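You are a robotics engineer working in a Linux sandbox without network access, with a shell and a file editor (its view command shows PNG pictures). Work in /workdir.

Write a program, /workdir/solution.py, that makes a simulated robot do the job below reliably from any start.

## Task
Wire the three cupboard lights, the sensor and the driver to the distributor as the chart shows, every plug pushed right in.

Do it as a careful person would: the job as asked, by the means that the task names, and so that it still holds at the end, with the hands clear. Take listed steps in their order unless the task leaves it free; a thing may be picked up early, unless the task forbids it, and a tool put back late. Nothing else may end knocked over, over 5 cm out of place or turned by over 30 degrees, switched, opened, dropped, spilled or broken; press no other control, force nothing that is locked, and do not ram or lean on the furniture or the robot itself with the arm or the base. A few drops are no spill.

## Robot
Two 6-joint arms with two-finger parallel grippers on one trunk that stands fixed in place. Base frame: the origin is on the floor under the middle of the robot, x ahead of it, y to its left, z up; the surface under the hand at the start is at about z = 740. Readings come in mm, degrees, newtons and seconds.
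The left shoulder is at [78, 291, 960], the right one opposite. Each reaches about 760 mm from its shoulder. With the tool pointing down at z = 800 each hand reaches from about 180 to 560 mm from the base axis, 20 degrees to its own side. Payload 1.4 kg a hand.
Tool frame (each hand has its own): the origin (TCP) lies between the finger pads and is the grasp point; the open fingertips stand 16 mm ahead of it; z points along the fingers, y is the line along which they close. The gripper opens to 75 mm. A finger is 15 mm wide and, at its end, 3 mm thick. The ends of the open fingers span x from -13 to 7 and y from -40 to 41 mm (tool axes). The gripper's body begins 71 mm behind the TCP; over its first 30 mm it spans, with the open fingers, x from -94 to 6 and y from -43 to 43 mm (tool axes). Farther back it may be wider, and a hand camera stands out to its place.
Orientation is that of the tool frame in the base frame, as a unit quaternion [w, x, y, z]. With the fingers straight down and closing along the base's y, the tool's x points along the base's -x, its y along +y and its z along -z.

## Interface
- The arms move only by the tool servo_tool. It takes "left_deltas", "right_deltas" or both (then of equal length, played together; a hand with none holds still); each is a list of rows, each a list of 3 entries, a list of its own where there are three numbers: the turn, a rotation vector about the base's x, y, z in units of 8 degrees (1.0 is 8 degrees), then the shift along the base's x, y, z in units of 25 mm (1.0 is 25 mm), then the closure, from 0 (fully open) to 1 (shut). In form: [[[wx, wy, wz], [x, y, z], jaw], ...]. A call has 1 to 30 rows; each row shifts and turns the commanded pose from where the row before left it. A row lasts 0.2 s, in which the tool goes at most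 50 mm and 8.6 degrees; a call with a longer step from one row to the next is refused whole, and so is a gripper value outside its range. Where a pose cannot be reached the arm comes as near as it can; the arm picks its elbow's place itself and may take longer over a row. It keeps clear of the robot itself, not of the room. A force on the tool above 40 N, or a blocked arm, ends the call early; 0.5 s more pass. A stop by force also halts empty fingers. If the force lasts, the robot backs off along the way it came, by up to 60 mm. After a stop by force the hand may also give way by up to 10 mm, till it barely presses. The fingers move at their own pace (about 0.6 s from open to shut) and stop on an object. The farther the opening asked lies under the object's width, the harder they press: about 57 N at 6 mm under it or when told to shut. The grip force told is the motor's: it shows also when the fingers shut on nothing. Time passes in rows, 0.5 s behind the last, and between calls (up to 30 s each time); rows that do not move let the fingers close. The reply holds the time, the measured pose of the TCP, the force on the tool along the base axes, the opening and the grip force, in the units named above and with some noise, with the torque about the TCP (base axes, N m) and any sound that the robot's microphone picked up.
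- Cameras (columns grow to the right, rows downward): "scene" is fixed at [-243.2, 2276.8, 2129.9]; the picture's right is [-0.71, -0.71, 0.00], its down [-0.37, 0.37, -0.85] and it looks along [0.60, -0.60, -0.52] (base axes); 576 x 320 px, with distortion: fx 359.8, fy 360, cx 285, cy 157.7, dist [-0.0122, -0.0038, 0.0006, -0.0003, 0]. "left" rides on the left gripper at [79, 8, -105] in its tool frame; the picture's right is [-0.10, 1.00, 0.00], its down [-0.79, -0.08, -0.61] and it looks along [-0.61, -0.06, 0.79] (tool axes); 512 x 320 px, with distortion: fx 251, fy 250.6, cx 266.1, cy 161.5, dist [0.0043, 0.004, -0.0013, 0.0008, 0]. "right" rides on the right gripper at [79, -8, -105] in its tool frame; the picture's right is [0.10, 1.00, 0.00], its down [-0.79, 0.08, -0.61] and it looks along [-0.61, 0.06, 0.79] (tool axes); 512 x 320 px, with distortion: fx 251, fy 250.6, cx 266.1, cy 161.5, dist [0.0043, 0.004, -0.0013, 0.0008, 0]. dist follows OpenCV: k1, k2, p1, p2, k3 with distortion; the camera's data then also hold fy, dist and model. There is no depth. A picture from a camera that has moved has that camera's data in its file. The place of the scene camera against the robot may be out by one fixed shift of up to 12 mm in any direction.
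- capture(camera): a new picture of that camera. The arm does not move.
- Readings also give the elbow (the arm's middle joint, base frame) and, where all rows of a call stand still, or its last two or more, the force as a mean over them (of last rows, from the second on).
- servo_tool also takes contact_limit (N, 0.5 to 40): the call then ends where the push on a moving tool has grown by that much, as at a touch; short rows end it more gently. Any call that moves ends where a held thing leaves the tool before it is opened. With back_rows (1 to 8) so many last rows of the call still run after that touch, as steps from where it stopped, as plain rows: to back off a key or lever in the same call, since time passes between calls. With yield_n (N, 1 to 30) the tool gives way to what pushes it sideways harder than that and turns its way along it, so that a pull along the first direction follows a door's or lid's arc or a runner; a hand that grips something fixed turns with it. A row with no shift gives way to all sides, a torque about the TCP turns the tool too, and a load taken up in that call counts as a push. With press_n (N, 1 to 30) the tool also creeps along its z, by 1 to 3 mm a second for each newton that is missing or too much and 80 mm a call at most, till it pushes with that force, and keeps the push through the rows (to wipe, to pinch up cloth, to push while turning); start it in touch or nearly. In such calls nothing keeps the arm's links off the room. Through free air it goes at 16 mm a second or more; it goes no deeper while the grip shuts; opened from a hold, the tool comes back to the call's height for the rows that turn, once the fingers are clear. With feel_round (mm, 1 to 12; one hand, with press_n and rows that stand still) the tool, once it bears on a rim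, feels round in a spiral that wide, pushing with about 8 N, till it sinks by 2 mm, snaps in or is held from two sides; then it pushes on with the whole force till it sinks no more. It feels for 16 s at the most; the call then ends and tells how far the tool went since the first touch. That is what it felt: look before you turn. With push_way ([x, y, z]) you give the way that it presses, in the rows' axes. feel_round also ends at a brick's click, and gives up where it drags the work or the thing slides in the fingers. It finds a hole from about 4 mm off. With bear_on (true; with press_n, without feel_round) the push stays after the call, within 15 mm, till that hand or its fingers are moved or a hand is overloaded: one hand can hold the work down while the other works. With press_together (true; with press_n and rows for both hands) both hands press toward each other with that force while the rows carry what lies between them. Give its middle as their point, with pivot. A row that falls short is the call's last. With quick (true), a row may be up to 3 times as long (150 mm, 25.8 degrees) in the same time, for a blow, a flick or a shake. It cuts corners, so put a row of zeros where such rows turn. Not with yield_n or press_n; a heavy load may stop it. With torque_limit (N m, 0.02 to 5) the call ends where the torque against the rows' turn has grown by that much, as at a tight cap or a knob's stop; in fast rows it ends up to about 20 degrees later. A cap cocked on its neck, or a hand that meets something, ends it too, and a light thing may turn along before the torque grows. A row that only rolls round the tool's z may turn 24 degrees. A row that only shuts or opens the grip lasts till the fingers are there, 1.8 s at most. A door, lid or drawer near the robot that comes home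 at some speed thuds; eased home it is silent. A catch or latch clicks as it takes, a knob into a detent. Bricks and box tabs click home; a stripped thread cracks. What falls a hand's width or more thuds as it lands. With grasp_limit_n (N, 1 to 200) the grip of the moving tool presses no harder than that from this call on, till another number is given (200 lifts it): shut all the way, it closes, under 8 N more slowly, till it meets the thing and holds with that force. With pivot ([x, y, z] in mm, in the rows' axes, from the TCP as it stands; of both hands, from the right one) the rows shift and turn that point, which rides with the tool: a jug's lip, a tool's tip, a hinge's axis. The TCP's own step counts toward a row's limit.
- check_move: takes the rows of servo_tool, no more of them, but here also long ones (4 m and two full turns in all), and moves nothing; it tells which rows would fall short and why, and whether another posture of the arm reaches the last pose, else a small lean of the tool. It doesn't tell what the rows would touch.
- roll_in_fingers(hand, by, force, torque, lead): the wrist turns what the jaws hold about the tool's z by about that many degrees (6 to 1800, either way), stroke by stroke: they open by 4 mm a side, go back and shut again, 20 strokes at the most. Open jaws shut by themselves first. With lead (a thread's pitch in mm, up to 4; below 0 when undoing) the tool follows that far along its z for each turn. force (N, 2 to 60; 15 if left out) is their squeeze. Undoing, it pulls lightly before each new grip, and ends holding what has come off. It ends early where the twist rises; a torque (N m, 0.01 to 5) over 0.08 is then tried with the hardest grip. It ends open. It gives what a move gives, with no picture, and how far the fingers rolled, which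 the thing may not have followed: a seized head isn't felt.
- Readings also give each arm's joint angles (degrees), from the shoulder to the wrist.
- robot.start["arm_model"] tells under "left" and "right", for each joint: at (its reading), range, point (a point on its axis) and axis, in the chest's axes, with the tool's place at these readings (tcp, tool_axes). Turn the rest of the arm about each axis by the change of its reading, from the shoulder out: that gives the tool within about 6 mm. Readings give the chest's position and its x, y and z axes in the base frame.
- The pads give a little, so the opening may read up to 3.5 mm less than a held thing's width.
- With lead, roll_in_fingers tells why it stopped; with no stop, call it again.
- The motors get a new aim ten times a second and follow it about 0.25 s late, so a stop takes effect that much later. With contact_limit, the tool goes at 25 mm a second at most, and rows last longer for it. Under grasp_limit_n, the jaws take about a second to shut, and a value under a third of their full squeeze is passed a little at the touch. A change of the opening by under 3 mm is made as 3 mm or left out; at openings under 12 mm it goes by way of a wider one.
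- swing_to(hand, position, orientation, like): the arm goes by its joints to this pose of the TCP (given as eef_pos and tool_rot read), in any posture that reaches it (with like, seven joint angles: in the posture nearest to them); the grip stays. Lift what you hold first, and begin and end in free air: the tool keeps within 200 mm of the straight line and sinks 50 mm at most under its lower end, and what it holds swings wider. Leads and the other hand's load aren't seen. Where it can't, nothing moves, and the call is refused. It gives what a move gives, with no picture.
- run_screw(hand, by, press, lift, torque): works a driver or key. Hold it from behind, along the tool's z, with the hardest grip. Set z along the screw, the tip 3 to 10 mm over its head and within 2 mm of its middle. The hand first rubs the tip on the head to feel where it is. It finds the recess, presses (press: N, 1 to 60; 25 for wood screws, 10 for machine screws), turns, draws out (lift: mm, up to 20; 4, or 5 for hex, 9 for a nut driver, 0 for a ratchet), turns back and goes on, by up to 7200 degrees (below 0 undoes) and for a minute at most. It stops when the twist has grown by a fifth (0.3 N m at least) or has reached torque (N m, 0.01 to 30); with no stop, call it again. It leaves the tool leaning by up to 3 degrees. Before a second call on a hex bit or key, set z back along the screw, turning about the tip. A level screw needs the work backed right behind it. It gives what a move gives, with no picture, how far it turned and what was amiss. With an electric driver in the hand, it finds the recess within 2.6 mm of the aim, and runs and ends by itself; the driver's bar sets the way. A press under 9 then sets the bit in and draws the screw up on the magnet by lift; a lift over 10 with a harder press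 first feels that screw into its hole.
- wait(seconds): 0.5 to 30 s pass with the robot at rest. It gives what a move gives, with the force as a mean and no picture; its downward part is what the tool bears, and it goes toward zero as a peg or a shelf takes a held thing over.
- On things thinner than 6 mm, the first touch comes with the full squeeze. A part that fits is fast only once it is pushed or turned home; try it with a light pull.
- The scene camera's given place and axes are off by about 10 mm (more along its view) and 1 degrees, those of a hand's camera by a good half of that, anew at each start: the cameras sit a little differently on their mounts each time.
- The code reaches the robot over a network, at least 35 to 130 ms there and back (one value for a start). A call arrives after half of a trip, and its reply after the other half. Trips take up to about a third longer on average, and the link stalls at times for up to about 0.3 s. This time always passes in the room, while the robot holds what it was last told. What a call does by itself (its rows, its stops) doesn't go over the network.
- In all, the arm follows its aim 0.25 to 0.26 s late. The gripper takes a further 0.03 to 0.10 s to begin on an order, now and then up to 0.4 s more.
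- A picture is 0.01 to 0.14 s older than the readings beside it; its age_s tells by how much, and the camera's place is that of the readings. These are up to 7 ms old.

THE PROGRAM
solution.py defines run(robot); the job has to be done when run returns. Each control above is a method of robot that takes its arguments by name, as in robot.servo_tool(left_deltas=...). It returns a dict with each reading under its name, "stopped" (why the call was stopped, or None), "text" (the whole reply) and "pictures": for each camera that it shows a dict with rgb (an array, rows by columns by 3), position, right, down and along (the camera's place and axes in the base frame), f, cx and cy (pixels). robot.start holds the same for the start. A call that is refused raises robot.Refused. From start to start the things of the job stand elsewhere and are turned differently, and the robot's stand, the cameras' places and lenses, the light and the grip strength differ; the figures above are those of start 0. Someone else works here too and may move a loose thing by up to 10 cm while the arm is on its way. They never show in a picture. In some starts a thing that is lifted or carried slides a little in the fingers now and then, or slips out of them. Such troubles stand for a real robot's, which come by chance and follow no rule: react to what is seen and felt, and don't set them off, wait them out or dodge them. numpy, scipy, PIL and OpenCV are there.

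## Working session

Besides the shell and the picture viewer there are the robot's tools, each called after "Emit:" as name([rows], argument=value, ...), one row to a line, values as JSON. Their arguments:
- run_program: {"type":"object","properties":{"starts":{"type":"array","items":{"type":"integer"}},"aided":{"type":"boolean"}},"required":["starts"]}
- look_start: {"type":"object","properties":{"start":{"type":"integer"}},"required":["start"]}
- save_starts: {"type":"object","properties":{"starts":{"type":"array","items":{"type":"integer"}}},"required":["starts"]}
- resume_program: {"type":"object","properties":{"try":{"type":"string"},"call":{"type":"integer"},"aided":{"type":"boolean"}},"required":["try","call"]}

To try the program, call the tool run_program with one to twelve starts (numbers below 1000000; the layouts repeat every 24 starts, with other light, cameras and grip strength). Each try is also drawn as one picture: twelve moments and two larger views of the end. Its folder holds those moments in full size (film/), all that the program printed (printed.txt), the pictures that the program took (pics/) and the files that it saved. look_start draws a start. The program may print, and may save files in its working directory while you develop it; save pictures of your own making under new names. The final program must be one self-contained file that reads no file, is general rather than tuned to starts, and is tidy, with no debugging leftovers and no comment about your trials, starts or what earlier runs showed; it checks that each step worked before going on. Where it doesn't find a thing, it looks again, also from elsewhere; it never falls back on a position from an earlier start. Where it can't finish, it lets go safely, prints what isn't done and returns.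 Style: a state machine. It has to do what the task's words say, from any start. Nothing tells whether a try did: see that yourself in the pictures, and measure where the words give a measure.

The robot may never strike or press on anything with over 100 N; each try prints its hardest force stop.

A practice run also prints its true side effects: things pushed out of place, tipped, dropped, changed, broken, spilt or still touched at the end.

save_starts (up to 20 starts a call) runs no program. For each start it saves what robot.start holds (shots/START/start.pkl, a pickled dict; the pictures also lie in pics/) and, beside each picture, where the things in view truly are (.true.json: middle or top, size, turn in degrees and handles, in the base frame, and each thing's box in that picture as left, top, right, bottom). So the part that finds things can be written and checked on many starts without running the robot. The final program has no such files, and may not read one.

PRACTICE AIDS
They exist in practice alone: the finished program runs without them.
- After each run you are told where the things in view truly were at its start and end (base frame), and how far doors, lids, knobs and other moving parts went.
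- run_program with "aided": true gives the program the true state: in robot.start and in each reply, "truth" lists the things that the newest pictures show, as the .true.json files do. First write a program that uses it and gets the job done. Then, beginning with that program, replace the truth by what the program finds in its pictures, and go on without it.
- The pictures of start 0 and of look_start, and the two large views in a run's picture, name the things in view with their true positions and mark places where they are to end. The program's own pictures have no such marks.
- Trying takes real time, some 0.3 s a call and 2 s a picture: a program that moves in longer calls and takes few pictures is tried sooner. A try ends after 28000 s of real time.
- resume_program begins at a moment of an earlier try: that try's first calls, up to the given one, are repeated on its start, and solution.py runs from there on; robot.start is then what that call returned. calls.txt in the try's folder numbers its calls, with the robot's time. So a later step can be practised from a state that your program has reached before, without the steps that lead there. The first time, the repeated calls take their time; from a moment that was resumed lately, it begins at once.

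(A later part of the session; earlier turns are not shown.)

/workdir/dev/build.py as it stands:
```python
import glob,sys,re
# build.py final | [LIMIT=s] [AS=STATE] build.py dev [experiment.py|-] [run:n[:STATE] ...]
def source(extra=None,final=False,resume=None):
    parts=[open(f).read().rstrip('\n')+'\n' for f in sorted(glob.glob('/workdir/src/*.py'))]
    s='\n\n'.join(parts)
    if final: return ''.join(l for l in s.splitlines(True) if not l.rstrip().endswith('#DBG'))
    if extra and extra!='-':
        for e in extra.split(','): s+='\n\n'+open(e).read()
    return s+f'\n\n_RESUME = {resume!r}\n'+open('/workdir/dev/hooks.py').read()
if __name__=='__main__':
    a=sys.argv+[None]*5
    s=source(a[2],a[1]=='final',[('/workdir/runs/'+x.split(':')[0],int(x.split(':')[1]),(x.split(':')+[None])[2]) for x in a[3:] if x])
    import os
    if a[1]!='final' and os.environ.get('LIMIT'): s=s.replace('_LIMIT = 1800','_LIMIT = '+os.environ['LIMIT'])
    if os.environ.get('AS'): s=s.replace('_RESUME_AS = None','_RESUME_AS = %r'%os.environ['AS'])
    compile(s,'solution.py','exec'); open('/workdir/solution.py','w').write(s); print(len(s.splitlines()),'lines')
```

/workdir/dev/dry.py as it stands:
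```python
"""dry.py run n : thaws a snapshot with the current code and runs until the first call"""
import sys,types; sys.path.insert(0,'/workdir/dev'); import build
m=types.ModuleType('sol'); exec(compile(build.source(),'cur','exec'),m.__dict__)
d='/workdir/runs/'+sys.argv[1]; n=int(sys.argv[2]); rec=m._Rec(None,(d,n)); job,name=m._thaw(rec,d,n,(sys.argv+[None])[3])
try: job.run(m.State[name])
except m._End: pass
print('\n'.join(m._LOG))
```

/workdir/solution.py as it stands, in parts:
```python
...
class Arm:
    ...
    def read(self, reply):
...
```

```bash
cd /workdir && python3 dev/dry.py 033_start227 111 CHOOSE; python3 dev/dry.py 033_start227 82 CHOOSE; cat dev/hooks.py
```

```text
[111 182s] == CHOOSE
[111 182s] margin 76.02628772939957 [61. 61. 61. 12. 61. 15. 61. 61. 61. 61. 61. 61. 61. 32. 61.]
[111 182s]    cable [([-27.0, 200.0], -146, 1.0), ([-30.0, 176.0], -136, 1.0), ([-27.0, 224.0], -136, 1.0), ([-27.0, 248.0], -136, 0.9), ([-23.0, 320.0], -136, 0.9), ([-26.0, 272.0], -136, 0.9), ([-25.0, 296.0], -136, 0.9), ([-30.0, 152.0], -136, 0.8), ([-26.0, 128.0], -126, 0.7), ([-24.0, 81.0], -136, 0.6), ([-24.0, 105.0], -136, 0.5)]
[111 182s] plan white [-27. 360.] 45 to 213.0 right cost 6.5 z [ 0.65724845 -0.12553983 -0.74314483]  TUG along -160 roll 0.0 goal ([-62.0, 224.0], 45)
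[111 182s] == TUG
[82 121s] == CHOOSE
[82 121s] margin 52.97530617698135 [52. 52. 52. 20. 52. 20. 52. 52. 52. 52. 52. 52. 52. 32. 52.]
[82 121s] plan black [-70.  -6.] -138 to 80.0 right cost 3.0 z [-1.73648178e-01  2.12657685e-17 -9.84807753e-01] rev PICK along -3 roll 0.0 goal ([-56.0, 110.0], -58)
[82 121s] == INSPECT
# ---- development hooks ----
import pickle as _pk, time as _tm, traceback as _tb, glob as _gl, os as _os
_LOG = []; _CALLS = []; _T = [0.0]; _T0 = [0.0]; _LIMIT = 1800; _RESUME_AS = None
def note(*a):
    _LOG.append(f"[{len(_CALLS)} {_T[0]:.0f}s] " + " ".join(str(x) for x in a))
    if a[0] == "==" and _JOB and _JOB[0].wiring: _SNAPS.append((len(_CALLS), a[1], _freeze(_JOB[0])))
import io as _io
_SNAPS = []
def _long(m): return m if len(m) > 15 else vec(m[:14], 0, 0, m[14], 0, 0)
def _freeze(job):
    class P(_pk.Pickler):
        def persistent_id(s, o):
            if isinstance(o, type) and globals().get(o.__name__) is o: return ("class", o.__name__)
            if isinstance(o, View): return ("view", o.call, o.arm.hand)
            if isinstance(o, Arm): return ("arm", o.hand)
            if isinstance(o, Scan): return ("scan", [(v.call, v.arm.hand) for v in o.views])
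            if isinstance(o, Hold): return ("hold", o.along, tuple(o))
            if o is job.rig: return ("rig",)
    f = _io.BytesIO(); P(f).dump(job.__dict__)
    return dict(job=f.getvalue(), arms={a.hand: _pk.dumps({k: x for k, x in a.__dict__.items() if k != "chain"}) for a in job.arms}, parked=[a.hand for a in job.rig.parked], board=(job.board.origin, job.board.heading))
def _thaw(rec, folder, n, name=None):
    """the job as it was at the beginning of a state in an earlier try"""
    n, name, snap = next(x for x in _pk.load(open(f"{folder}/snaps.pkl", "rb")) if x[0] == n and name in (None, x[1]))
    job = Job(rec); arms = {a.hand: a for a in job.arms}; first = {v.arm.hand: v for v in job.views}
    for h, a in arms.items(): a.__dict__.update(_pk.loads(snap["arms"][h])); a.model = _long(a.model)
    job.rig.parked = {arms[h] for h in snap["parked"]}; old = _pk.load(open(f"{folder}/views.pkl", "rb"))["views"]
    _CALLS[:] = rec._old[:n]; _T[0] = _T0[0] = [c[2]["t"] for c in _CALLS if not isinstance(c[2], str) and "t" in c[2]][-1]
    for k in old:
        if k <= n:
            v = _OLD[k] = _VIEWS[k] = View.__new__(View); v.__dict__.update(old[k]); v.arm = arms[v.__dict__.pop("hand")]; v.rgb = v.log = v._open = None
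    def view(k, hand):
        if not k: return first[hand]
        v = _VIEWS[k]; v.rgb = cv2.imread(_CALLS[k - 1][2]["pictures"][hand]["file"])[:, :, ::-1].copy(); v.log = np.log(v.rgb.astype(np.float32) + 10); return v
    holds = {h.along: h for h in (*BODY_HOLDS, END_TO_END)}
    class U(_pk.Unpickler):
        def persistent_load(s, p):
            return {"class": lambda: globals()[p[1]], "view": lambda: view(*p[1:]), "arm": lambda: arms[p[1]], "rig": lambda: job.rig, "hold": lambda: Hold(*p[2]) if len(p) > 2 else holds.get(p[1], BY_THE_CABLE._replace(along=p[1])),
                    "scan": lambda: Scan([view(*k) for k in p[1]], Board(*snap["board"]))}[p[0]]()
    job.__dict__.update(U(_io.BytesIO(snap["job"])).load())
    job.views = []
    for end in job.wiring.ends: end.__dict__ = {**End(end.colour).__dict__, **end.__dict__}
    for end in job.wiring.ends: end.failures = end.failures if isinstance(end.failures, list) else []
    for end in job.wiring.ends: end.failed_at = end.plug.centre if end.failed_at is None and end.plug else end.failed_at
    return job, name
def _history(folder):
    """start and calls of an earlier try, each picture with the name of its file"""
    start, calls = _pk.load(open(f"{folder}/calls.pkl", "rb"))
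    files = sorted([f for f in _gl.glob(f"{folder}/pics/*.png") if not _os.path.basename(f).startswith("000_")], key=lambda f: int(_os.path.basename(f).split("_")[0]))
    own = [p for c in calls if not isinstance(c[2], str) for p in c[2]["pictures"].values() if "file" not in p]
    for p, f in zip(own, files[len(files) - len(own):]):
        p["file"] = f
    return start, calls
class _End(BaseException):
    pass
class _Rec:
    def __init__(s, r, resume=None):
        s._r = r; s._old = []
        s.Refused = r.Refused if r else type("Refused", (Exception,), {})
        if resume:
            s.start, s._old = _history(resume[0]); s._old = s._old[:resume[1]]
        else:
            s.start = r.start
    def __getattr__(s, n):
        def f(**k):
            if len(_CALLS) < len(s._old):
                name, kw, c = s._old[len(_CALLS)]
                if name != n or set(kw) != set(k):
                    note("DIVERGED", name, list(kw), n, list(k)); print(_LOG[-1]); raise _End()
                _CALLS.append((name, kw, c))
                if isinstance(c, str): raise s.Refused(c)
                _T0[0] = c.get("t", _T0[0])
                r = dict(c); r["pictures"] = {h: dict(p, rgb=cv2.imread(p["file"])[:, :, ::-1].copy()) for h, p in c["pictures"].items()}
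            elif s._r is None or _T[0] > _T0[0] + _LIMIT:
                raise _End()
            else:
                try:
                    r = getattr(s._r, n)(**k)
                except s._r.Refused as e:
                    _CALLS.append((n, k, str(e))); raise
                c = dict(r); c["pictures"] = {h: {a: b for a, b in p.items() if a != "rgb"} for h, p in r.get("pictures", {}).items()}
                _CALLS.append((n, k, c))
            _T[0] = r.get("t", _T[0])
            if r.get("stopped"): note("  stopped:", r["stopped"][:110])
            return r
        return f
import weakref as _wr, resource as _rs
_VIEWS = _wr.WeakValueDictionary(); _JOB = []; _OLD = {}; _META = {}
def _meta(v): return dict({n: x for n, x in v.__dict__.items() if n not in ("rgb", "log", "_open", "arm")}, hand=v.arm.hand)
def _view_del(v):
    if _META is not None and v.__dict__.get("call") and "arm" in v.__dict__: _META[v.call] = _meta(v)
View.__del__ = _view_del
_vi = View.__init__
def _view_init(self, *a):
    _vi(self, *a); self.call = len(_CALLS); _VIEWS[len(_CALLS)] = self
View.__init__ = _view_init
_ji = Job.__init__
def _job_init(self, *a):
    _JOB.append(self); _ji(self, *a)
Job.__init__ = _job_init
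def _dump_views(path):
    job = _JOB[0]
    _pk.dump(dict(board=job.board and (job.board.origin, job.board.heading), arms={a.hand: dict(model=a.model, eye=a.eye, hand_margin=a.hand_margin) for a in job.arms},
                  views=dict(sorted({**_META, **{k: _meta(v) for k, v in list(_VIEWS.items()) if k}}.items()))), open(path, "wb"))
_run = run
def run(robot):
    np.set_printoptions(precision=2, suppress=True, linewidth=220)
    global _RESUME
    def apart(r):
        c = _pk.load(open(f"{r[0]}/calls.pkl", "rb"))[1][r[1] - 1][2]
        d = robot.start
        if "t" in c: return sum(norm(vec(c[h + "_eef_pos"]) - d[h + "_eef_pos"]) for h in HANDS) if "t" in d else 1e9
        return min([norm(vec(p["position"]) - d["pictures"][h]["position"]) for h, p in c["pictures"].items() if h in d.get("pictures", {})] + [1e9])
    _RESUME = min(_RESUME, key=apart) if _RESUME and robot.start.get("t", 1) > 0 else None
    rec = _Rec(robot, _RESUME)
    try:
        if _RESUME:
            job, name = _thaw(rec, *_RESUME); job.run(State[_RESUME_AS or name])
        else:
            _run(rec)
    except _End:
        note("TIME LIMIT"); print("dev time limit")
    except Exception:
        note(_tb.format_exc()); print(_tb.format_exc()[-600:])
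    note("cpu", _tm.process_time(), "peak MB", _rs.getrusage(_rs.RUSAGE_SELF).ru_maxrss // 1024); _dump_views("views.pkl"); _pk.dump(_SNAPS, open("snaps.pkl", "wb"))
    _pk.dump((dict(rec.start), _CALLS), open("calls.pkl", "wb")); open("log.txt", "w").write("\n".join(_LOG) + "\n")
```

View /workdir/runs/039_start251/film.png

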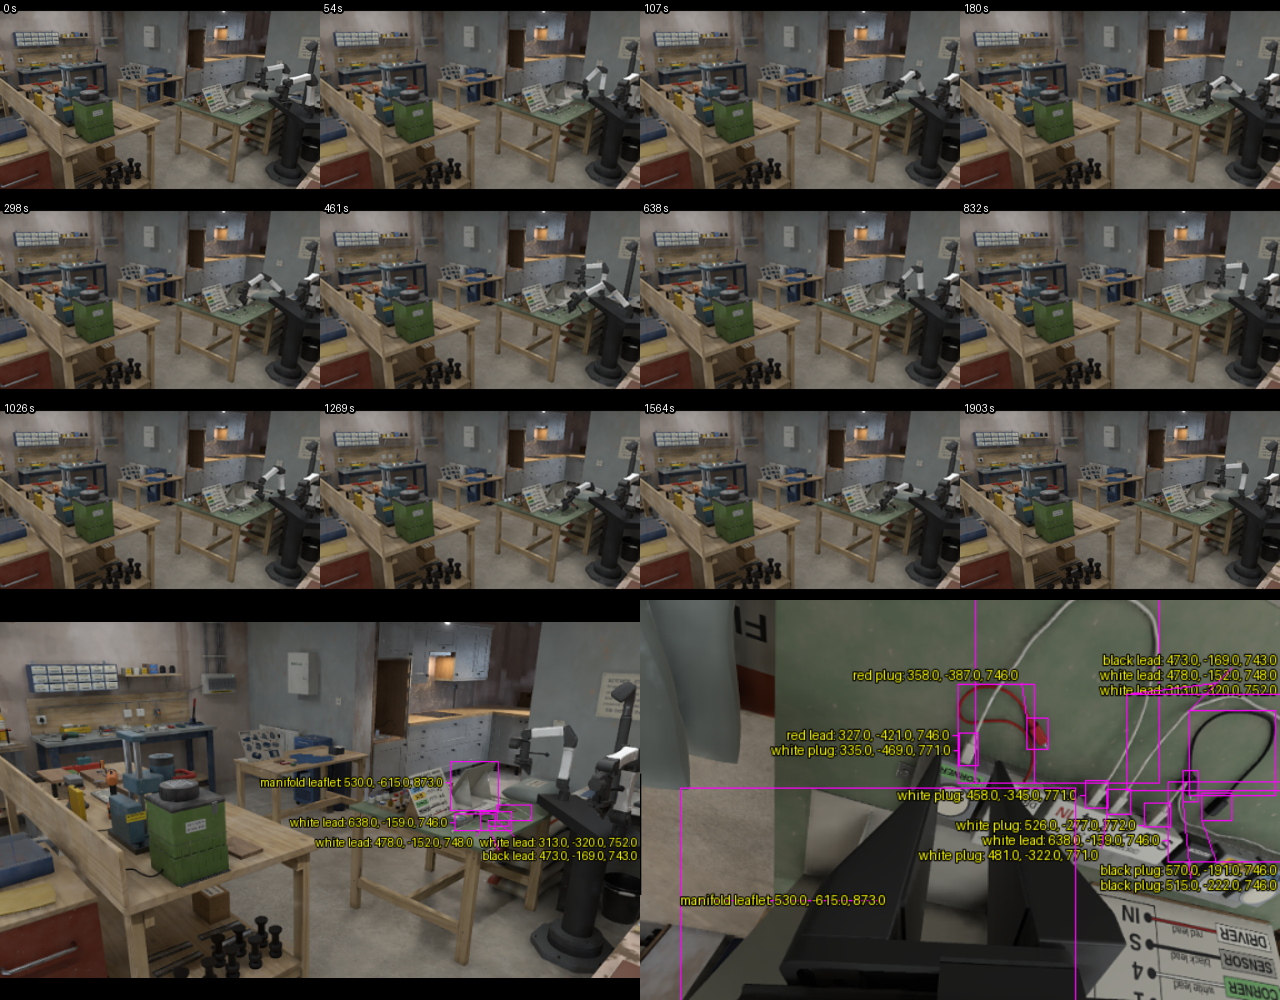

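```bash
cd /workdir && LIMIT=2400 python3 dev/build.py dev - && python3 -c "import ast;ast.parse(open('solution.py').read())"
```

```text
2461 lines
```

Emit:
run_program(starts=[275,299,323,347])

```text
start 275: the program ran to its end; ended at 1918 s after 1041 calls; force stops 0; side effects: none; picture: runs/040_start275/film.png
truly, at the start (base frame, mm): white lead middle [486.0, -97.0, 742.0]; white plug middle [671.0, 49.0, 746.0], turned -135.0 degrees; white plug middle [302.0, -246.0, 746.0], turned 28.0 degrees; white lead middle [571.0, -217.0, 742.0]; white plug middle [736.0, -48.0, 746.0], turned -143.0 degrees; white plug middle [407.0, -388.0, 746.0], turned 26.0 degrees; white lead middle [495.0, -194.0, 742.0]; white plug middle [658.0, -23.0, 746.0], turned -153.0 degrees; white plug middle [332.0, -365.0, 746.0], turned 31.0 degrees; black lead middle [559.0, -173.0, 743.0]; black plug middle [668.0, -66.0, 746.0], turned -158.0 degrees; black plug middle [447.0, -278.0, 746.0], turned 55.0 degrees; red lead middle [310.0, -446.0, 747.0]; red plug middle [226.0, -413.0, 746.0], turned 6.0 degrees
truly, at the end (base frame, mm): white lead middle [313.0, -320.0, 752.0]; white plug middle [458.0, -344.0, 771.0], turned 17.0 degrees; white plug middle [335.0, -469.0, 771.0], turned -33.0 degrees; white lead middle [587.0, -201.0, 748.0]; white plug middle [723.0, -44.0, 746.0], turned -23.0 degrees; white plug middle [526.0, -277.0, 771.0], turned 161.0 degrees; white lead middle [505.0, -132.0, 748.0]; white plug middle [682.0, -8.0, 746.0], turned -77.0 degrees; white plug middle [481.0, -322.0, 771.0], turned 130.0 degrees; black lead middle [456.0, -189.0, 743.0]; black plug middle [574.0, -188.0, 746.0], turned 74.0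 degrees; black plug middle [387.0, -308.0, 746.0], turned 153.0 degrees; red lead middle [329.0, -412.0, 746.0]; red plug middle [367.0, -381.0, 746.0], turned -73.0 degrees; manifold leaflet middle [530.0, -615.0, 873.0], turned 45.0 degrees
Could not choose the next plug: no hand can take the white plug.
Could not choose the next plug: no hand can take the white plug.
Could not choose the next plug: no hand can take the white plug.
Could not choose the next plug: no hand can take the white plug.
Could not choose the next plug: no hand can take the white plug.
Could not choose the next plug: no hand can take the white plug.
Could not choose the next plug: no hand can take the white plug.
Could not choose the next plug: no hand can take the white plug.
Could not choose the next plug: no hand can take the white plug.
Could not choose the next plug: no hand can take the white plug.
Could not choose the next plug: no hand can take the white plug.
Could not choose the next plug: no hand can take the white plug.
Could not choose the next plug: no hand can take the white plug.
Could not choose the next plug: no hand can take the white plug.
Could not choose the next plug: no hand can take the white plug.
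Could not choose the next plug: no hand can take the white plug.
Could not choose the next plug: no hand can take the white plug.
Could not choose the next plug: no hand can take the white plug.
Could not choose the next plug: no hand can take the white plug.
Could not choose the next plug: no hand can take the white plug.
Could not choose the next plug: no hand can take the white plug.
Could not choose the next plug: no hand can take the white plug.
Could not choose the next plug: no hand can take the white plug.
Could not choose the next plug: no hand can take the white plug.
Could not choose the next plug: no hand can take the white plug.
Could not choose the next plug: no hand can take the white plug.
Could not choose the next plug: no hand can take the white plug.
Could not choose the next plug: no hand can take the white plug.
Could not choose the next plug: no hand can take the white plug.
Could not choose the next plug: no hand can take the white plug.
Could not choose the next plug: no hand can take the white plug.
Not done: these plugs are not right in: white, white, black, black, red.

start 299: the program ran to its end; ended at 2094 s after 1163 calls; force stops 2, the hardest at 44 N; side effects: none; picture: runs/040_start299/film.png
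truly, at the start (base frame, mm): white lead middle [486.0, -97.0, 742.0]; white plug middle [302.0, -246.0, 746.0], turned 28.0 degrees; white lead middle [571.0, -217.0, 742.0]; white plug middle [407.0, -388.0, 746.0], turned 26.0 degrees; white lead middle [495.0, -194.0, 742.0]; white plug middle [332.0, -365.0, 746.0], turned 31.0 degrees; black lead middle [559.0, -173.0, 743.0]; black plug middle [668.0, -66.0, 746.0], turned -158.0 degrees; black plug middle [447.0, -278.0, 746.0], turned 55.0 degrees; red lead middle [310.0, -446.0, 747.0]; red plug middle [226.0, -413.0, 746.0], turned 6.0 degrees
truly, at the end (base frame, mm): white lead middle [309.0, -326.0, 752.0]; white plug middle [458.0, -345.0, 771.0], turned 120.0 degrees; white plug middle [334.0, -469.0, 770.0], turned -58.0 degrees; white lead middle [531.0, -208.0, 771.0]; white plug middle [643.0, -161.0, 771.0], turned 45.0 degrees; white plug middle [526.0, -277.0, 771.0], turned -146.0 degrees; white lead middle [527.0, -140.0, 752.0]; white plug middle [702.0, -101.0, 771.0], turned 45.0 degrees; white plug middle [481.0, -322.0, 771.0], turned -77.0 degrees; black lead middle [518.0, -173.0, 757.0]; black plug middle [592.0, -214.0, 771.0], turned 140.0 degrees; black plug middle [550.0, -256.0, 771.0], turned 6.0 degrees; red lead middle [366.0, -351.0, 763.0]; red plug middle [436.0, -368.0, 771.0], turned 146.0 degrees; manifold leaflet middle [530.0, -615.0, 873.0], turned 45.0 degrees
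Could not look closely at the plug: the white plug is not where it was.
Could not look closely at the plug: the white plug is not where it was.
Could not look closely at the plug: the red plug is not where it was.
Could not pick up the plug: something lies under the fingers.
Could not pick up the plug: something lies under the fingers.
Could not pick up the plug: something lies under the fingers.
Could not draw the plug away from the board: the fingers did not keep it.
Could not bring the plug out by its cable: the right arm was stopped: stopped in row 8 (right hand): the force on the tool passed its limit at 44 N (the readings are from after the stop); the commanded pose is now the measured one.
Done: all nine plugs are in.

start 323: the program ran to its end; ended at 1740 s after 927 calls; force stops 0; side effects: none; picture: runs/040_start323/film.png
truly, at the start (base frame, mm): white lead middle [486.0, -97.0, 742.0]; white plug middle [302.0, -246.0, 746.0], turned 28.0 degrees; white lead middle [571.0, -217.0, 742.0]; white plug middle [407.0, -388.0, 746.0], turned 26.0 degrees; white lead middle [495.0, -194.0, 742.0]; white plug middle [658.0, -23.0, 746.0], turned -153.0 degrees; white plug middle [332.0, -365.0, 746.0], turned 31.0 degrees; black lead middle [559.0, -173.0, 743.0]; black plug middle [668.0, -66.0, 746.0], turned -158.0 degrees; black plug middle [447.0, -278.0, 746.0], turned 55.0 degrees; red lead middle [310.0, -446.0, 747.0]; manifold leaflet middle [530.0, -615.0, 873.0], turned 45.0 degrees
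truly, at the end (base frame, mm): white lead middle [314.0, -320.0, 752.0]; white plug middle [458.0, -345.0, 771.0], turned 94.0 degrees; white plug middle [335.0, -469.0, 771.0], turned -45.0 degrees; white lead middle [543.0, -181.0, 751.0]; white plug middle [643.0, -160.0, 771.0], turned 42.0 degrees; white plug middle [525.0, -276.0, 771.0], turned 77.0 degrees; white lead middle [523.0, -150.0, 755.0]; white plug middle [702.0, -101.0, 771.0], turned 47.0 degrees; white plug middle [480.0, -322.0, 771.0], turned -39.0 degrees; black lead middle [524.0, -175.0, 756.0]; black plug middle [592.0, -214.0, 771.0], turned 44.0 degrees; black plug middle [550.0, -256.0, 771.0], turned -13.0 degrees; red lead middle [365.0, -349.0, 760.0]; red plug middle [436.0, -368.0, 772.0], turned 127.0 degrees; manifold leaflet middle [530.0, -615.0, 873.0], turned 45.0 degrees
Could not plug it in: the plug does not go home.
Could not plug it in: the plug does not go home.
Done: all nine plugs are in.

start 347: the program ran to its end; ended at 2401 s after 1305 calls; force stops 0; side effects: light black a is still touched; light white lead is still touched; picture: runs/040_start347/film.png
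truly, at the start (base frame, mm): white lead middle [486.0, -97.0, 742.0]; white plug middle [671.0, 49.0, 746.0], turned -135.0 degrees; white plug middle [302.0, -246.0, 746.0], turned 28.0 degrees; white lead middle [571.0, -217.0, 742.0]; white plug middle [736.0, -48.0, 746.0], turned -143.0 degrees; white plug middle [407.0, -388.0, 746.0], turned 26.0 degrees; white lead middle [495.0, -194.0, 742.0]; white plug middle [658.0, -23.0, 746.0], turned -153.0 degrees; white plug middle [332.0, -365.0, 746.0], turned 31.0 degrees; black lead middle [559.0, -173.0, 743.0]; black plug middle [668.0, -66.0, 746.0], turned -158.0 degrees; black plug middle [447.0, -278.0, 746.0], turned 55.0 degrees; red lead middle [310.0, -446.0, 747.0]; red plug middle [226.0, -413.0, 746.0], turned 6.0 degrees; manifold leaflet middle [530.0, -615.0, 873.0], turned 45.0 degrees
truly, at the end (base frame, mm): white lead middle [321.0, -316.0, 753.0]; white lead middle [517.0, -178.0, 757.0]; white plug middle [643.0, -161.0, 771.0], turned 45.0 degrees; white plug middle [526.0, -277.0, 771.0], turned -92.0 degrees; white lead middle [535.0, -150.0, 753.0]; white plug middle [702.0, -101.0, 771.0], turned 44.0 degrees; black lead middle [477.0, -175.0, 753.0]; black plug middle [551.0, -155.0, 749.0], turned 78.0 degrees; black plug middle [550.0, -256.0, 771.0], turned -121.0 degrees; wiring chart middle [878.0, -297.0, 872.0], turned -132.0 degrees
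Could not draw the plug away from the board: something lies under the fingers.
Could not choose the next plug: no hand can take the black plug.
Could not plug it in: the plug does not go home.
Could not let go and get clear: a lead holds the right hand back.
Could not plug it in: the plug does not go home.
Could not plug it in: a lead holds the right hand back.
Could not let go and get clear: a lead holds the right hand back.
Could not plug it in: the plug does not go home.
Could not plug it in: the plug does not go home.
Could not let go and get clear: a lead holds the right hand back.
Could not bring the plug out by its cable: a lead holds the right hand back.
Could not look closely at the plug: the black plug is not where it was.
dev time limit
```

```bash
cd /workdir && ls runs | tail -5 && cat dev/sq.sh && grep -E "plan|TROUBLE|scan white" runs/040_start275/log.txt | cut -c1-260 | head -70
```

```text
039_start251
040_start275
040_start299
040_start323
040_start347
#!/bin/bash
# sq.sh RUN from to [pattern]: plans and states in short
awk -v a=$2 -v b=$3 '{n=substr($1,2)+0} n>=a && n<=b' runs/$1/log.txt | grep "plan\|==\|halt\|TROUBLE\|eased\|OUT${4:+\|$4}" | sed 's/ z \[[^]]*\]//; s/ along / a/; s/ roll / r/; s/ goal None//; s/ cost / c/; s/  */ /g' | cut -c1-150 | tr '\n' ';' | sed 's/;\[[0-9]* [0-9]*s\] ==/ >/g' | tr ';' '\n'
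[88 128s] scan white 6 [([-196.0, -87.0], -142, 2.1, 1.5), ([-89.0, -151.0], -135, 2.0, 1.6), ([-143.0, 382.0], 38, 1.7, 0.9), ([-100.0, 322.0], 46, 1.7, 1.1), ([-27.0, 361.0], 45, 1.6, 1.1), ([-21.0, -113.0], -135, 0.9, 1.0)]
[88 128s] plan black [-70.  -7.] -136 to 80.0 right cost 3.0 z [-0.17  0.   -0.98] rev PICK along -3 roll 0.0 goal ([-56.0, 110.0], -56)
[91 139s] plan black [-68.  -7.] -136 to 80.0 right cost 3.0 z [-0.17  0.   -0.98] rev PICK along -3 roll 0.0 goal ([-56.0, 110.0], -56)
[115 189s] scan white 6 [([-195.0, -87.0], -142, 2.1, 1.6), ([-89.0, -151.0], -135, 1.9, 1.5), ([-101.0, 322.0], 45, 1.7, 0.9), ([-143.0, 382.0], 38, 1.7, 0.9), ([-28.0, 361.0], 45, 1.6, 1.2), ([-21.0, -114.0], -135, 0.8, 1.0)]
[115 189s] plan white [-28. 361.] 45 to 213.0 right cost 6.5 z [ 0.66 -0.13 -0.74]  TUG along -160 roll 0.0 goal ([-62.0, 225.0], 45)
[141 242s] scan white 6 [([-195.0, -87.0], -142, 2.1, 1.6), ([-89.0, -151.0], -135, 1.9, 1.5), ([-100.0, 323.0], 45, 1.8, 0.7), ([-43.0, 224.0], 36, 1.8, 1.2), ([-142.0, 383.0], 38, 1.7, 0.9), ([-17.0, -236.0], -144, 1.2, 1.1)]
[141 242s] plan black [-92.  71.] -107 to 80.0 right cost 3.5 z [-0.17  0.   -0.98] rev PICK along -3 roll 0.0 goal ([-46.0, 110.0], -57)
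[144 254s] plan black [-91.  70.] -104 to 80.0 right cost 3.7 z [-0.17  0.   -0.98] rev PICK along -3 roll 0.0 goal ([-66.0, 110.0], -54)
[168 299s] scan white 6 [([-196.0, -87.0], -142, 2.0, 1.5), ([-89.0, -151.0], -134, 1.9, 1.6), ([-44.0, 223.0], 36, 1.8, 1.2), ([-101.0, 323.0], 45, 1.7, 0.8), ([-143.0, 382.0], 38, 1.7, 0.9), ([-18.0, -237.0], -144, 1.2, 1.1)]
[168 299s] plan white [-44. 223.] 36 to 213.0 right cost 5.6 z [ 0.5   0.   -0.87]  PICK along -3 roll 0.0 goal ([-84.0, 203.0], 36)
[172 312s] plan white [-45. 222.] 36 to 213.0 right cost 5.8 z [ 0.5   0.   -0.87]  PICK along -3 roll 0.0 goal ([-85.0, 202.0], 36)
[198 357s] scan white 6 [([-196.0, -87.0], -142, 2.0, 1.6), ([-89.0, -151.0], -134, 1.9, 1.6), ([-83.0, 202.0], 38, 1.8, 1.2), ([-100.0, 323.0], 44, 1.7, 0.7), ([-142.0, 383.0], 38, 1.6, 0.9), ([-17.0, -265.0], -127, 1.6, 0.8)]
[198 357s] plan white [ -17. -265.] -127 to 48.0 right cost 18.9 z [ 0.5   0.21 -0.84]  PICK along -3 roll 0.0 goal ([-77.0, -285.0], -127)
[201 369s] plan white [ -15. -264.] -127 to 48.0 right cost 15.0 z [-0.17 -0.03 -0.98] rev TUG along -160 roll 0.0 goal ([-53.0, -129.0], -127)
[223 418s] scan white 6 [([-196.0, -87.0], -142, 2.0, 1.5), ([-89.0, -149.0], -132, 1.9, 1.7), ([-64.0, 327.0], 18, 1.8, 1.0), ([-100.0, 323.0], 44, 1.7, 0.6), ([-143.0, 383.0], 38, 1.7, 1.0), ([-36.0, -128.0], -119, 1.5, 1.4)]
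[223 418s] plan white [ -36. -128.] -119 to 48.0 right cost 5.8 z [-0.5   0.06 -0.87] rev TUG along -65 roll 0.0 goal ([-75.0, 7.0], -119)
[246 469s] scan white 6 [([-196.0, -87.0], -142, 2.0, 1.5), ([-90.0, -149.0], -130, 1.9, 1.5), ([-81.0, -80.0], -135, 1.9, 1.0), ([-58.0, 341.0], 11, 1.8, 1.1), ([-101.0, 322.0], 38, 1.8, 1.2), ([-142.0, 383.0], 38, 1.7, 0.9)]
[246 469s] plan white [-81. -80.] -135 to 48.0 right cost 5.1 z [ 0.17 -0.   -0.98] rev PICK along -3 roll 0.0 goal ([-69.0, -112.0], -100)
[249 480s] plan white [-80. -79.] -136 to 48.0 right cost 5.5 z [ 0.17 -0.   -0.98] rev PICK along -3 roll 0.0 goal ([-128.0, -113.0], -102)
[260 505s] plan white [-129. -112.] -101 to 48.0 right cost 0.8 z [ 0.44  0.   -0.9 ]  PICK along -3 roll 0 goal None
[262 512s] plan white [-128. -112.] -111 to 48.0 right cost 1.4 z [ 0.17  0.   -0.98]  PICK along -3 roll 0 goal None
[303 586s] scan white 5 [([-195.0, -87.0], -142, 2.0, 1.6), ([-89.0, -149.0], -130, 1.9, 1.6), ([-101.0, 323.0], 38, 1.8, 1.2), ([-38.0, 355.0], 62, 1.6, 0.7), ([-142.0, 383.0], 38, 1.6, 0.9)]
[303 586s] plan white [ -89. -149.] -130 to -16.0 right cost 2.5 z [ 0.17  0.   -0.98]  PICK along -3 roll 0 goal None
[306 596s] plan white [ -89. -148.] -129 to -16.0 right cost 2.2 z [ 0.17  0.   -0.98]  PICK along -3 roll 0 goal None
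[346 666s] scan white 4 [([-195.0, -86.0], -140, 2.1, 1.6), ([-94.0, 349.0], 16, 1.8, 1.1), ([-143.0, 382.0], 38, 1.7, 0.9), ([-39.0, 353.0], 64, 1.6, 0.8)]
[346 666s] plan white [-143.  382.] 38 to -48.0 left cost 10.0 z [ 0.57 -0.45 -0.69]  PICK along -3 roll 0.0 goal ([-204.0, 318.0], 18)
[349 676s] plan white [-143.  381.] 36 to -48.0 left cost 9.8 z [ 0.57 -0.45 -0.69]  PICK along -3 roll 0.0 goal ([-205.0, 317.0], 16)
[362 708s] plan white [-204.  316.] 17 to -48.0 right cost 1.0 z [ 0.67  0.   -0.74]  PICK along -3 roll 0 goal None
[366 719s] plan white [-202.  319.] 16 to -48.0 right cost 1.0 z [ 0.67  0.   -0.74]  PICK along -3 roll 0 goal None
[412 802s] scan white 3 [([-175.0, -144.0], -74, 2.2, 1.5), ([-94.0, 350.0], 16, 1.7, 1.2), ([-39.0, 354.0], 62, 1.6, 0.7)]
[412 802s] plan red [-132. -259.] 106 to -80.0 right cost 4.6 z [-0.17  0.   -0.98] rev PICK along -3 roll 0.0 goal ([-46.0, -110.0], 56)
[415 813s] plan red [-130. -259.] 109 to -80.0 right cost 5.0 z [ 0.17 -0.   -0.98] rev PICK along -3 roll 0.0 goal ([-46.0, -110.0], 44)
[442 865s] scan white 3 [([-175.0, -144.0], -74, 2.2, 1.4), ([-95.0, 350.0], 15, 1.7, 1.1), ([-39.0, 354.0], 64, 1.6, 0.7)]
[442 865s] plan white [-175. -144.] -74 to -223.0 right cost 0.4 z [ 0.44  0.   -0.9 ]  PICK along -3 roll 0 goal None
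[445 873s] plan white [-175. -143.] -75 to -223.0 right cost 0.4 z [ 0.44  0.   -0.9 ]  PICK along -3 roll 0 goal None
[489 944s] scan white 2 [([-94.0, 350.0], 16, 1.8, 1.2), ([-39.0, 354.0], 62, 1.6, 0.6), ([-8.0, -242.0], 92, 0.9, 0.7)]
[489 944s] plan black [-56. 372.] 22 to 139.0 right cost 6.6 z [ 0.67  0.02 -0.74]  TUG along -88 roll 0.0 goal ([-90.0, 236.0], 22)
[514 998s] scan white 2 [([-94.0, 350.0], 16, 1.9, 1.1), ([-39.0, 354.0], 64, 1.6, 0.8), ([-10.0, -242.0], 90, 0.9, 0.7)]
[514 998s] plan black [-105.  239.] 26 to 139.0 right cost 2.5 z [ 0.5   0.   -0.87]  PICK along -3 roll 0.0 goal ([-46.0, 139.0], -39)
[518 1010s] plan black [-106.  238.] 30 to 139.0 right cost 2.9 z [ 0.5   0.   -0.87]  PICK along -3 roll 0.0 goal ([-46.0, 139.0], -50)
[543 1057s] scan white 2 [([-95.0, 350.0], 16, 1.7, 1.1), ([-40.0, 354.0], 65, 1.5, 0.7)]
[543 1057s] TROUBLE CHOOSE no hand can take the white plug
[559 1084s] scan white 2 [([-94.0, 349.0], 15, 1.7, 1.0), ([-39.0, 353.0], 61, 1.3, 0.5)]
[559 1084s] TROUBLE CHOOSE no hand can take the white plug
[577 1115s] scan white 2 [([-96.0, 348.0], 15, 1.4, 0.8), ([-40.0, 353.0], 62, 1.2, 0.8), ([-10.0, -68.0], -90, 0.9, 0.2)]
[577 1115s] TROUBLE CHOOSE no hand can take the white plug
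[593 1142s] scan white 2 [([-94.0, 349.0], 18, 1.7, 1.2), ([-39.0, 353.0], 63, 1.4, 0.5)]
[593 1142s] TROUBLE CHOOSE no hand can take the white plug
[608 1168s] scan white 2 [([-95.0, 349.0], 15, 1.7, 0.9), ([-40.0, 353.0], 64, 1.4, 0.6), ([-10.0, -241.0], 91, 0.9, 0.2)]
[608 1168s] TROUBLE CHOOSE no hand can take the white plug
[626 1197s] scan white 2 [([-95.0, 350.0], 16, 1.7, 1.0), ([-39.0, 353.0], 62, 1.5, 0.5)]
[626 1197s] TROUBLE CHOOSE no hand can take the white plug
[642 1225s] scan white 2 [([-94.0, 349.0], 16, 1.7, 1.1), ([-39.0, 352.0], 62, 1.4, 0.6)]
[642 1225s] TROUBLE CHOOSE no hand can take the white plug
[660 1255s] scan white 2 [([-94.0, 349.0], 15, 1.7, 0.9), ([-39.0, 353.0], 63, 1.4, 0.6)]
[660 1255s] TROUBLE CHOOSE no hand can take the white plug
[676 1283s] scan white 2 [([-94.0, 349.0], 15, 1.8, 1.1), ([-39.0, 352.0], 64, 1.5, 0.4)]
[676 1283s] TROUBLE CHOOSE no hand can take the white plug
[692 1311s] scan white 2 [([-92.0, 350.0], 15, 1.6, 1.1), ([-38.0, 353.0], 62, 1.3, 0.4)]
[692 1311s] TROUBLE CHOOSE no hand can take the white plug
[710 1340s] scan white 2 [([-95.0, 349.0], 15, 1.5, 0.8), ([-39.0, 353.0], 62, 1.3, 0.6)]
[710 1340s] TROUBLE CHOOSE no hand can take the white plug
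[726 1369s] scan white 2 [([-93.0, 349.0], 16, 1.7, 1.2), ([-39.0, 353.0], 64, 1.3, 0.6)]
[726 1369s] TROUBLE CHOOSE no hand can take the white plug
[744 1398s] scan white 2 [([-95.0, 349.0], 16, 1.7, 1.0), ([-40.0, 354.0], 62, 1.5, 0.5)]
[744 1398s] TROUBLE CHOOSE no hand can take the white plug
[758 1423s] scan white 2 [([-94.0, 349.0], 18, 1.6, 0.8), ([-39.0, 353.0], 62, 1.5, 0.7)]
[758 1423s] TROUBLE CHOOSE no hand can take the white plug
[774 1450s] scan white 2 [([-94.0, 350.0], 16, 1.7, 1.1), ([-39.0, 353.0], 62, 1.4, 0.6)]
[774 1450s] TROUBLE CHOOSE no hand can take the white plug
```

```bash
cd /workdir && awk '{n=substr($1,2)+0} n>=514 && n<=560' runs/040_start275/log.txt | cut -c1-420; G=0.7 python3 dev/pic.py 040_start275 1 3 528-543
```

```text
[514 998s] scan white 2 [([-94.0, 350.0], 16, 1.9, 1.1), ([-39.0, 354.0], 64, 1.6, 0.8), ([-10.0, -242.0], 90, 0.9, 0.7)]
[514 998s] scan black 2 [([-94.0, -53.0], -105, 1.7, 1.7), ([-105.0, 239.0], 26, 1.4, 1.1)]
[514 998s] scan red 1 [([-53.0, -139.0], 12, 1.7, 1.4)]
[514 998s] == CHOOSE
[514 998s] margin 96.64556029581442 [70.  5. 49. 64. 70. 70. 10. 66. 70. 70. 70. 70. 70. 59. 19.]
[514 998s] plan black [-105.  239.] 26 to 139.0 right cost 2.5 z [ 0.5   0.   -0.87]  PICK along -3 roll 0.0 goal ([-46.0, 139.0], -39)
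[514 998s] == INSPECT
[518 1010s] inspect [(array([-1.39,  0.61,  0.  ]), 4.0, 1.54, 1.38)]
[518 1010s] plan black [-106.  238.] 30 to 139.0 right cost 2.9 z [ 0.5   0.   -0.87]  PICK along -3 roll 0.0 goal ([-46.0, 139.0], -50)
[518 1010s] == PICK
[521 1016s]    settle 0 [-0.2 -1.5 -0.6  0.   0.  -0.1]
[522 1017s]    settle 1 [ 0.4 -0.5  0.8  0.1 -0.   0. ]
[523 1019s] down [ 0.41  0.92 -0.29] [-1.3 -0.3  1.6]
[523 1019s]    settle 0 [-0.1 -0.4  0.3  0.   0.1 -0. ]
[524 1020s] shut [ 0.15  0.63 -0.51] [-0.04 -0.05  0.06] 12.0 [-3.5 -1.4  0.6]
[525 1022s] == LAY
[529 1036s] == SCAN
[543 1057s] scan white 2 [([-95.0, 350.0], 16, 1.7, 1.1), ([-40.0, 354.0], 65, 1.5, 0.7)]
[543 1057s] scan black 2 [([-92.0, -70.0], -98, 1.7, 1.3), ([-45.0, 145.0], -41, 1.4, 1.0)]
[543 1057s] scan red 1 [([-53.0, -138.0], 12, 1.6, 1.6)]
[543 1057s] == CHOOSE
[543 1057s] margin 96.64556029581442 [70.  5. 49. 64. 70. 70. 10. 66. 70. 70. 70. 70. 70. 59. 19.]
[543 1057s]    cable [([-8.0, 246.0], -126, 0.9), ([-8.0, 198.0], -146, 0.9), ([-5.0, 222.0], -136, 0.8), ([-4.0, 103.0], -126, 0.8), ([-11.0, 174.0], -136, 0.7), ([-22.0, 317.0], -126, 0.7), ([-17.0, 293.0], -126, 0.6), ([-7.0, 127.0], -126, 0.6), ([-11.0, 150.0], -126, 0.5), ([-3.0, 79.0], -136, 0.5), ([-12.0, 270.0], -126, 0.4)]
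[543 1057s] TROUBLE CHOOSE no hand can take the white plug
[543 1057s] == RECOVER
[545 1065s] == SCAN
[559 1084s] scan white 2 [([-94.0, 349.0], 15, 1.7, 1.0), ([-39.0, 353.0], 61, 1.3, 0.5)]
[559 1084s] scan black 2 [([-92.0, -70.0], -100, 1.7, 1.3), ([-46.0, 145.0], -40, 1.3, 1.0)]
[559 1084s] scan red 1 [([-53.0, -138.0], 9, 1.7, 1.8)]
[559 1084s] == CHOOSE
[559 1084s] margin 96.64556029581442 [70.  5. 49. 64. 70. 70. 10. 66. 70. 70. 70. 70. 70. 59. 19.]
[559 1084s]    cable [([-4.0, 102.0], -126, 0.8), ([-8.0, 197.0], -136, 0.8), ([-7.0, 221.0], -136, 0.8), ([-8.0, 126.0], -126, 0.8), ([-21.0, 317.0], -126, 0.7), ([-8.0, 245.0], -126, 0.7), ([-17.0, 292.0], -126, 0.6), ([-4.0, 78.0], -136, 0.6), ([-13.0, 268.0], -126, 0.6), ([-11.0, 173.0], -136, 0.6), ([-12.0, 149.0], -136, 0.5)]
[559 1084s] TROUBLE CHOOSE no hand can take the white plug
[559 1084s] == RECOVER
```

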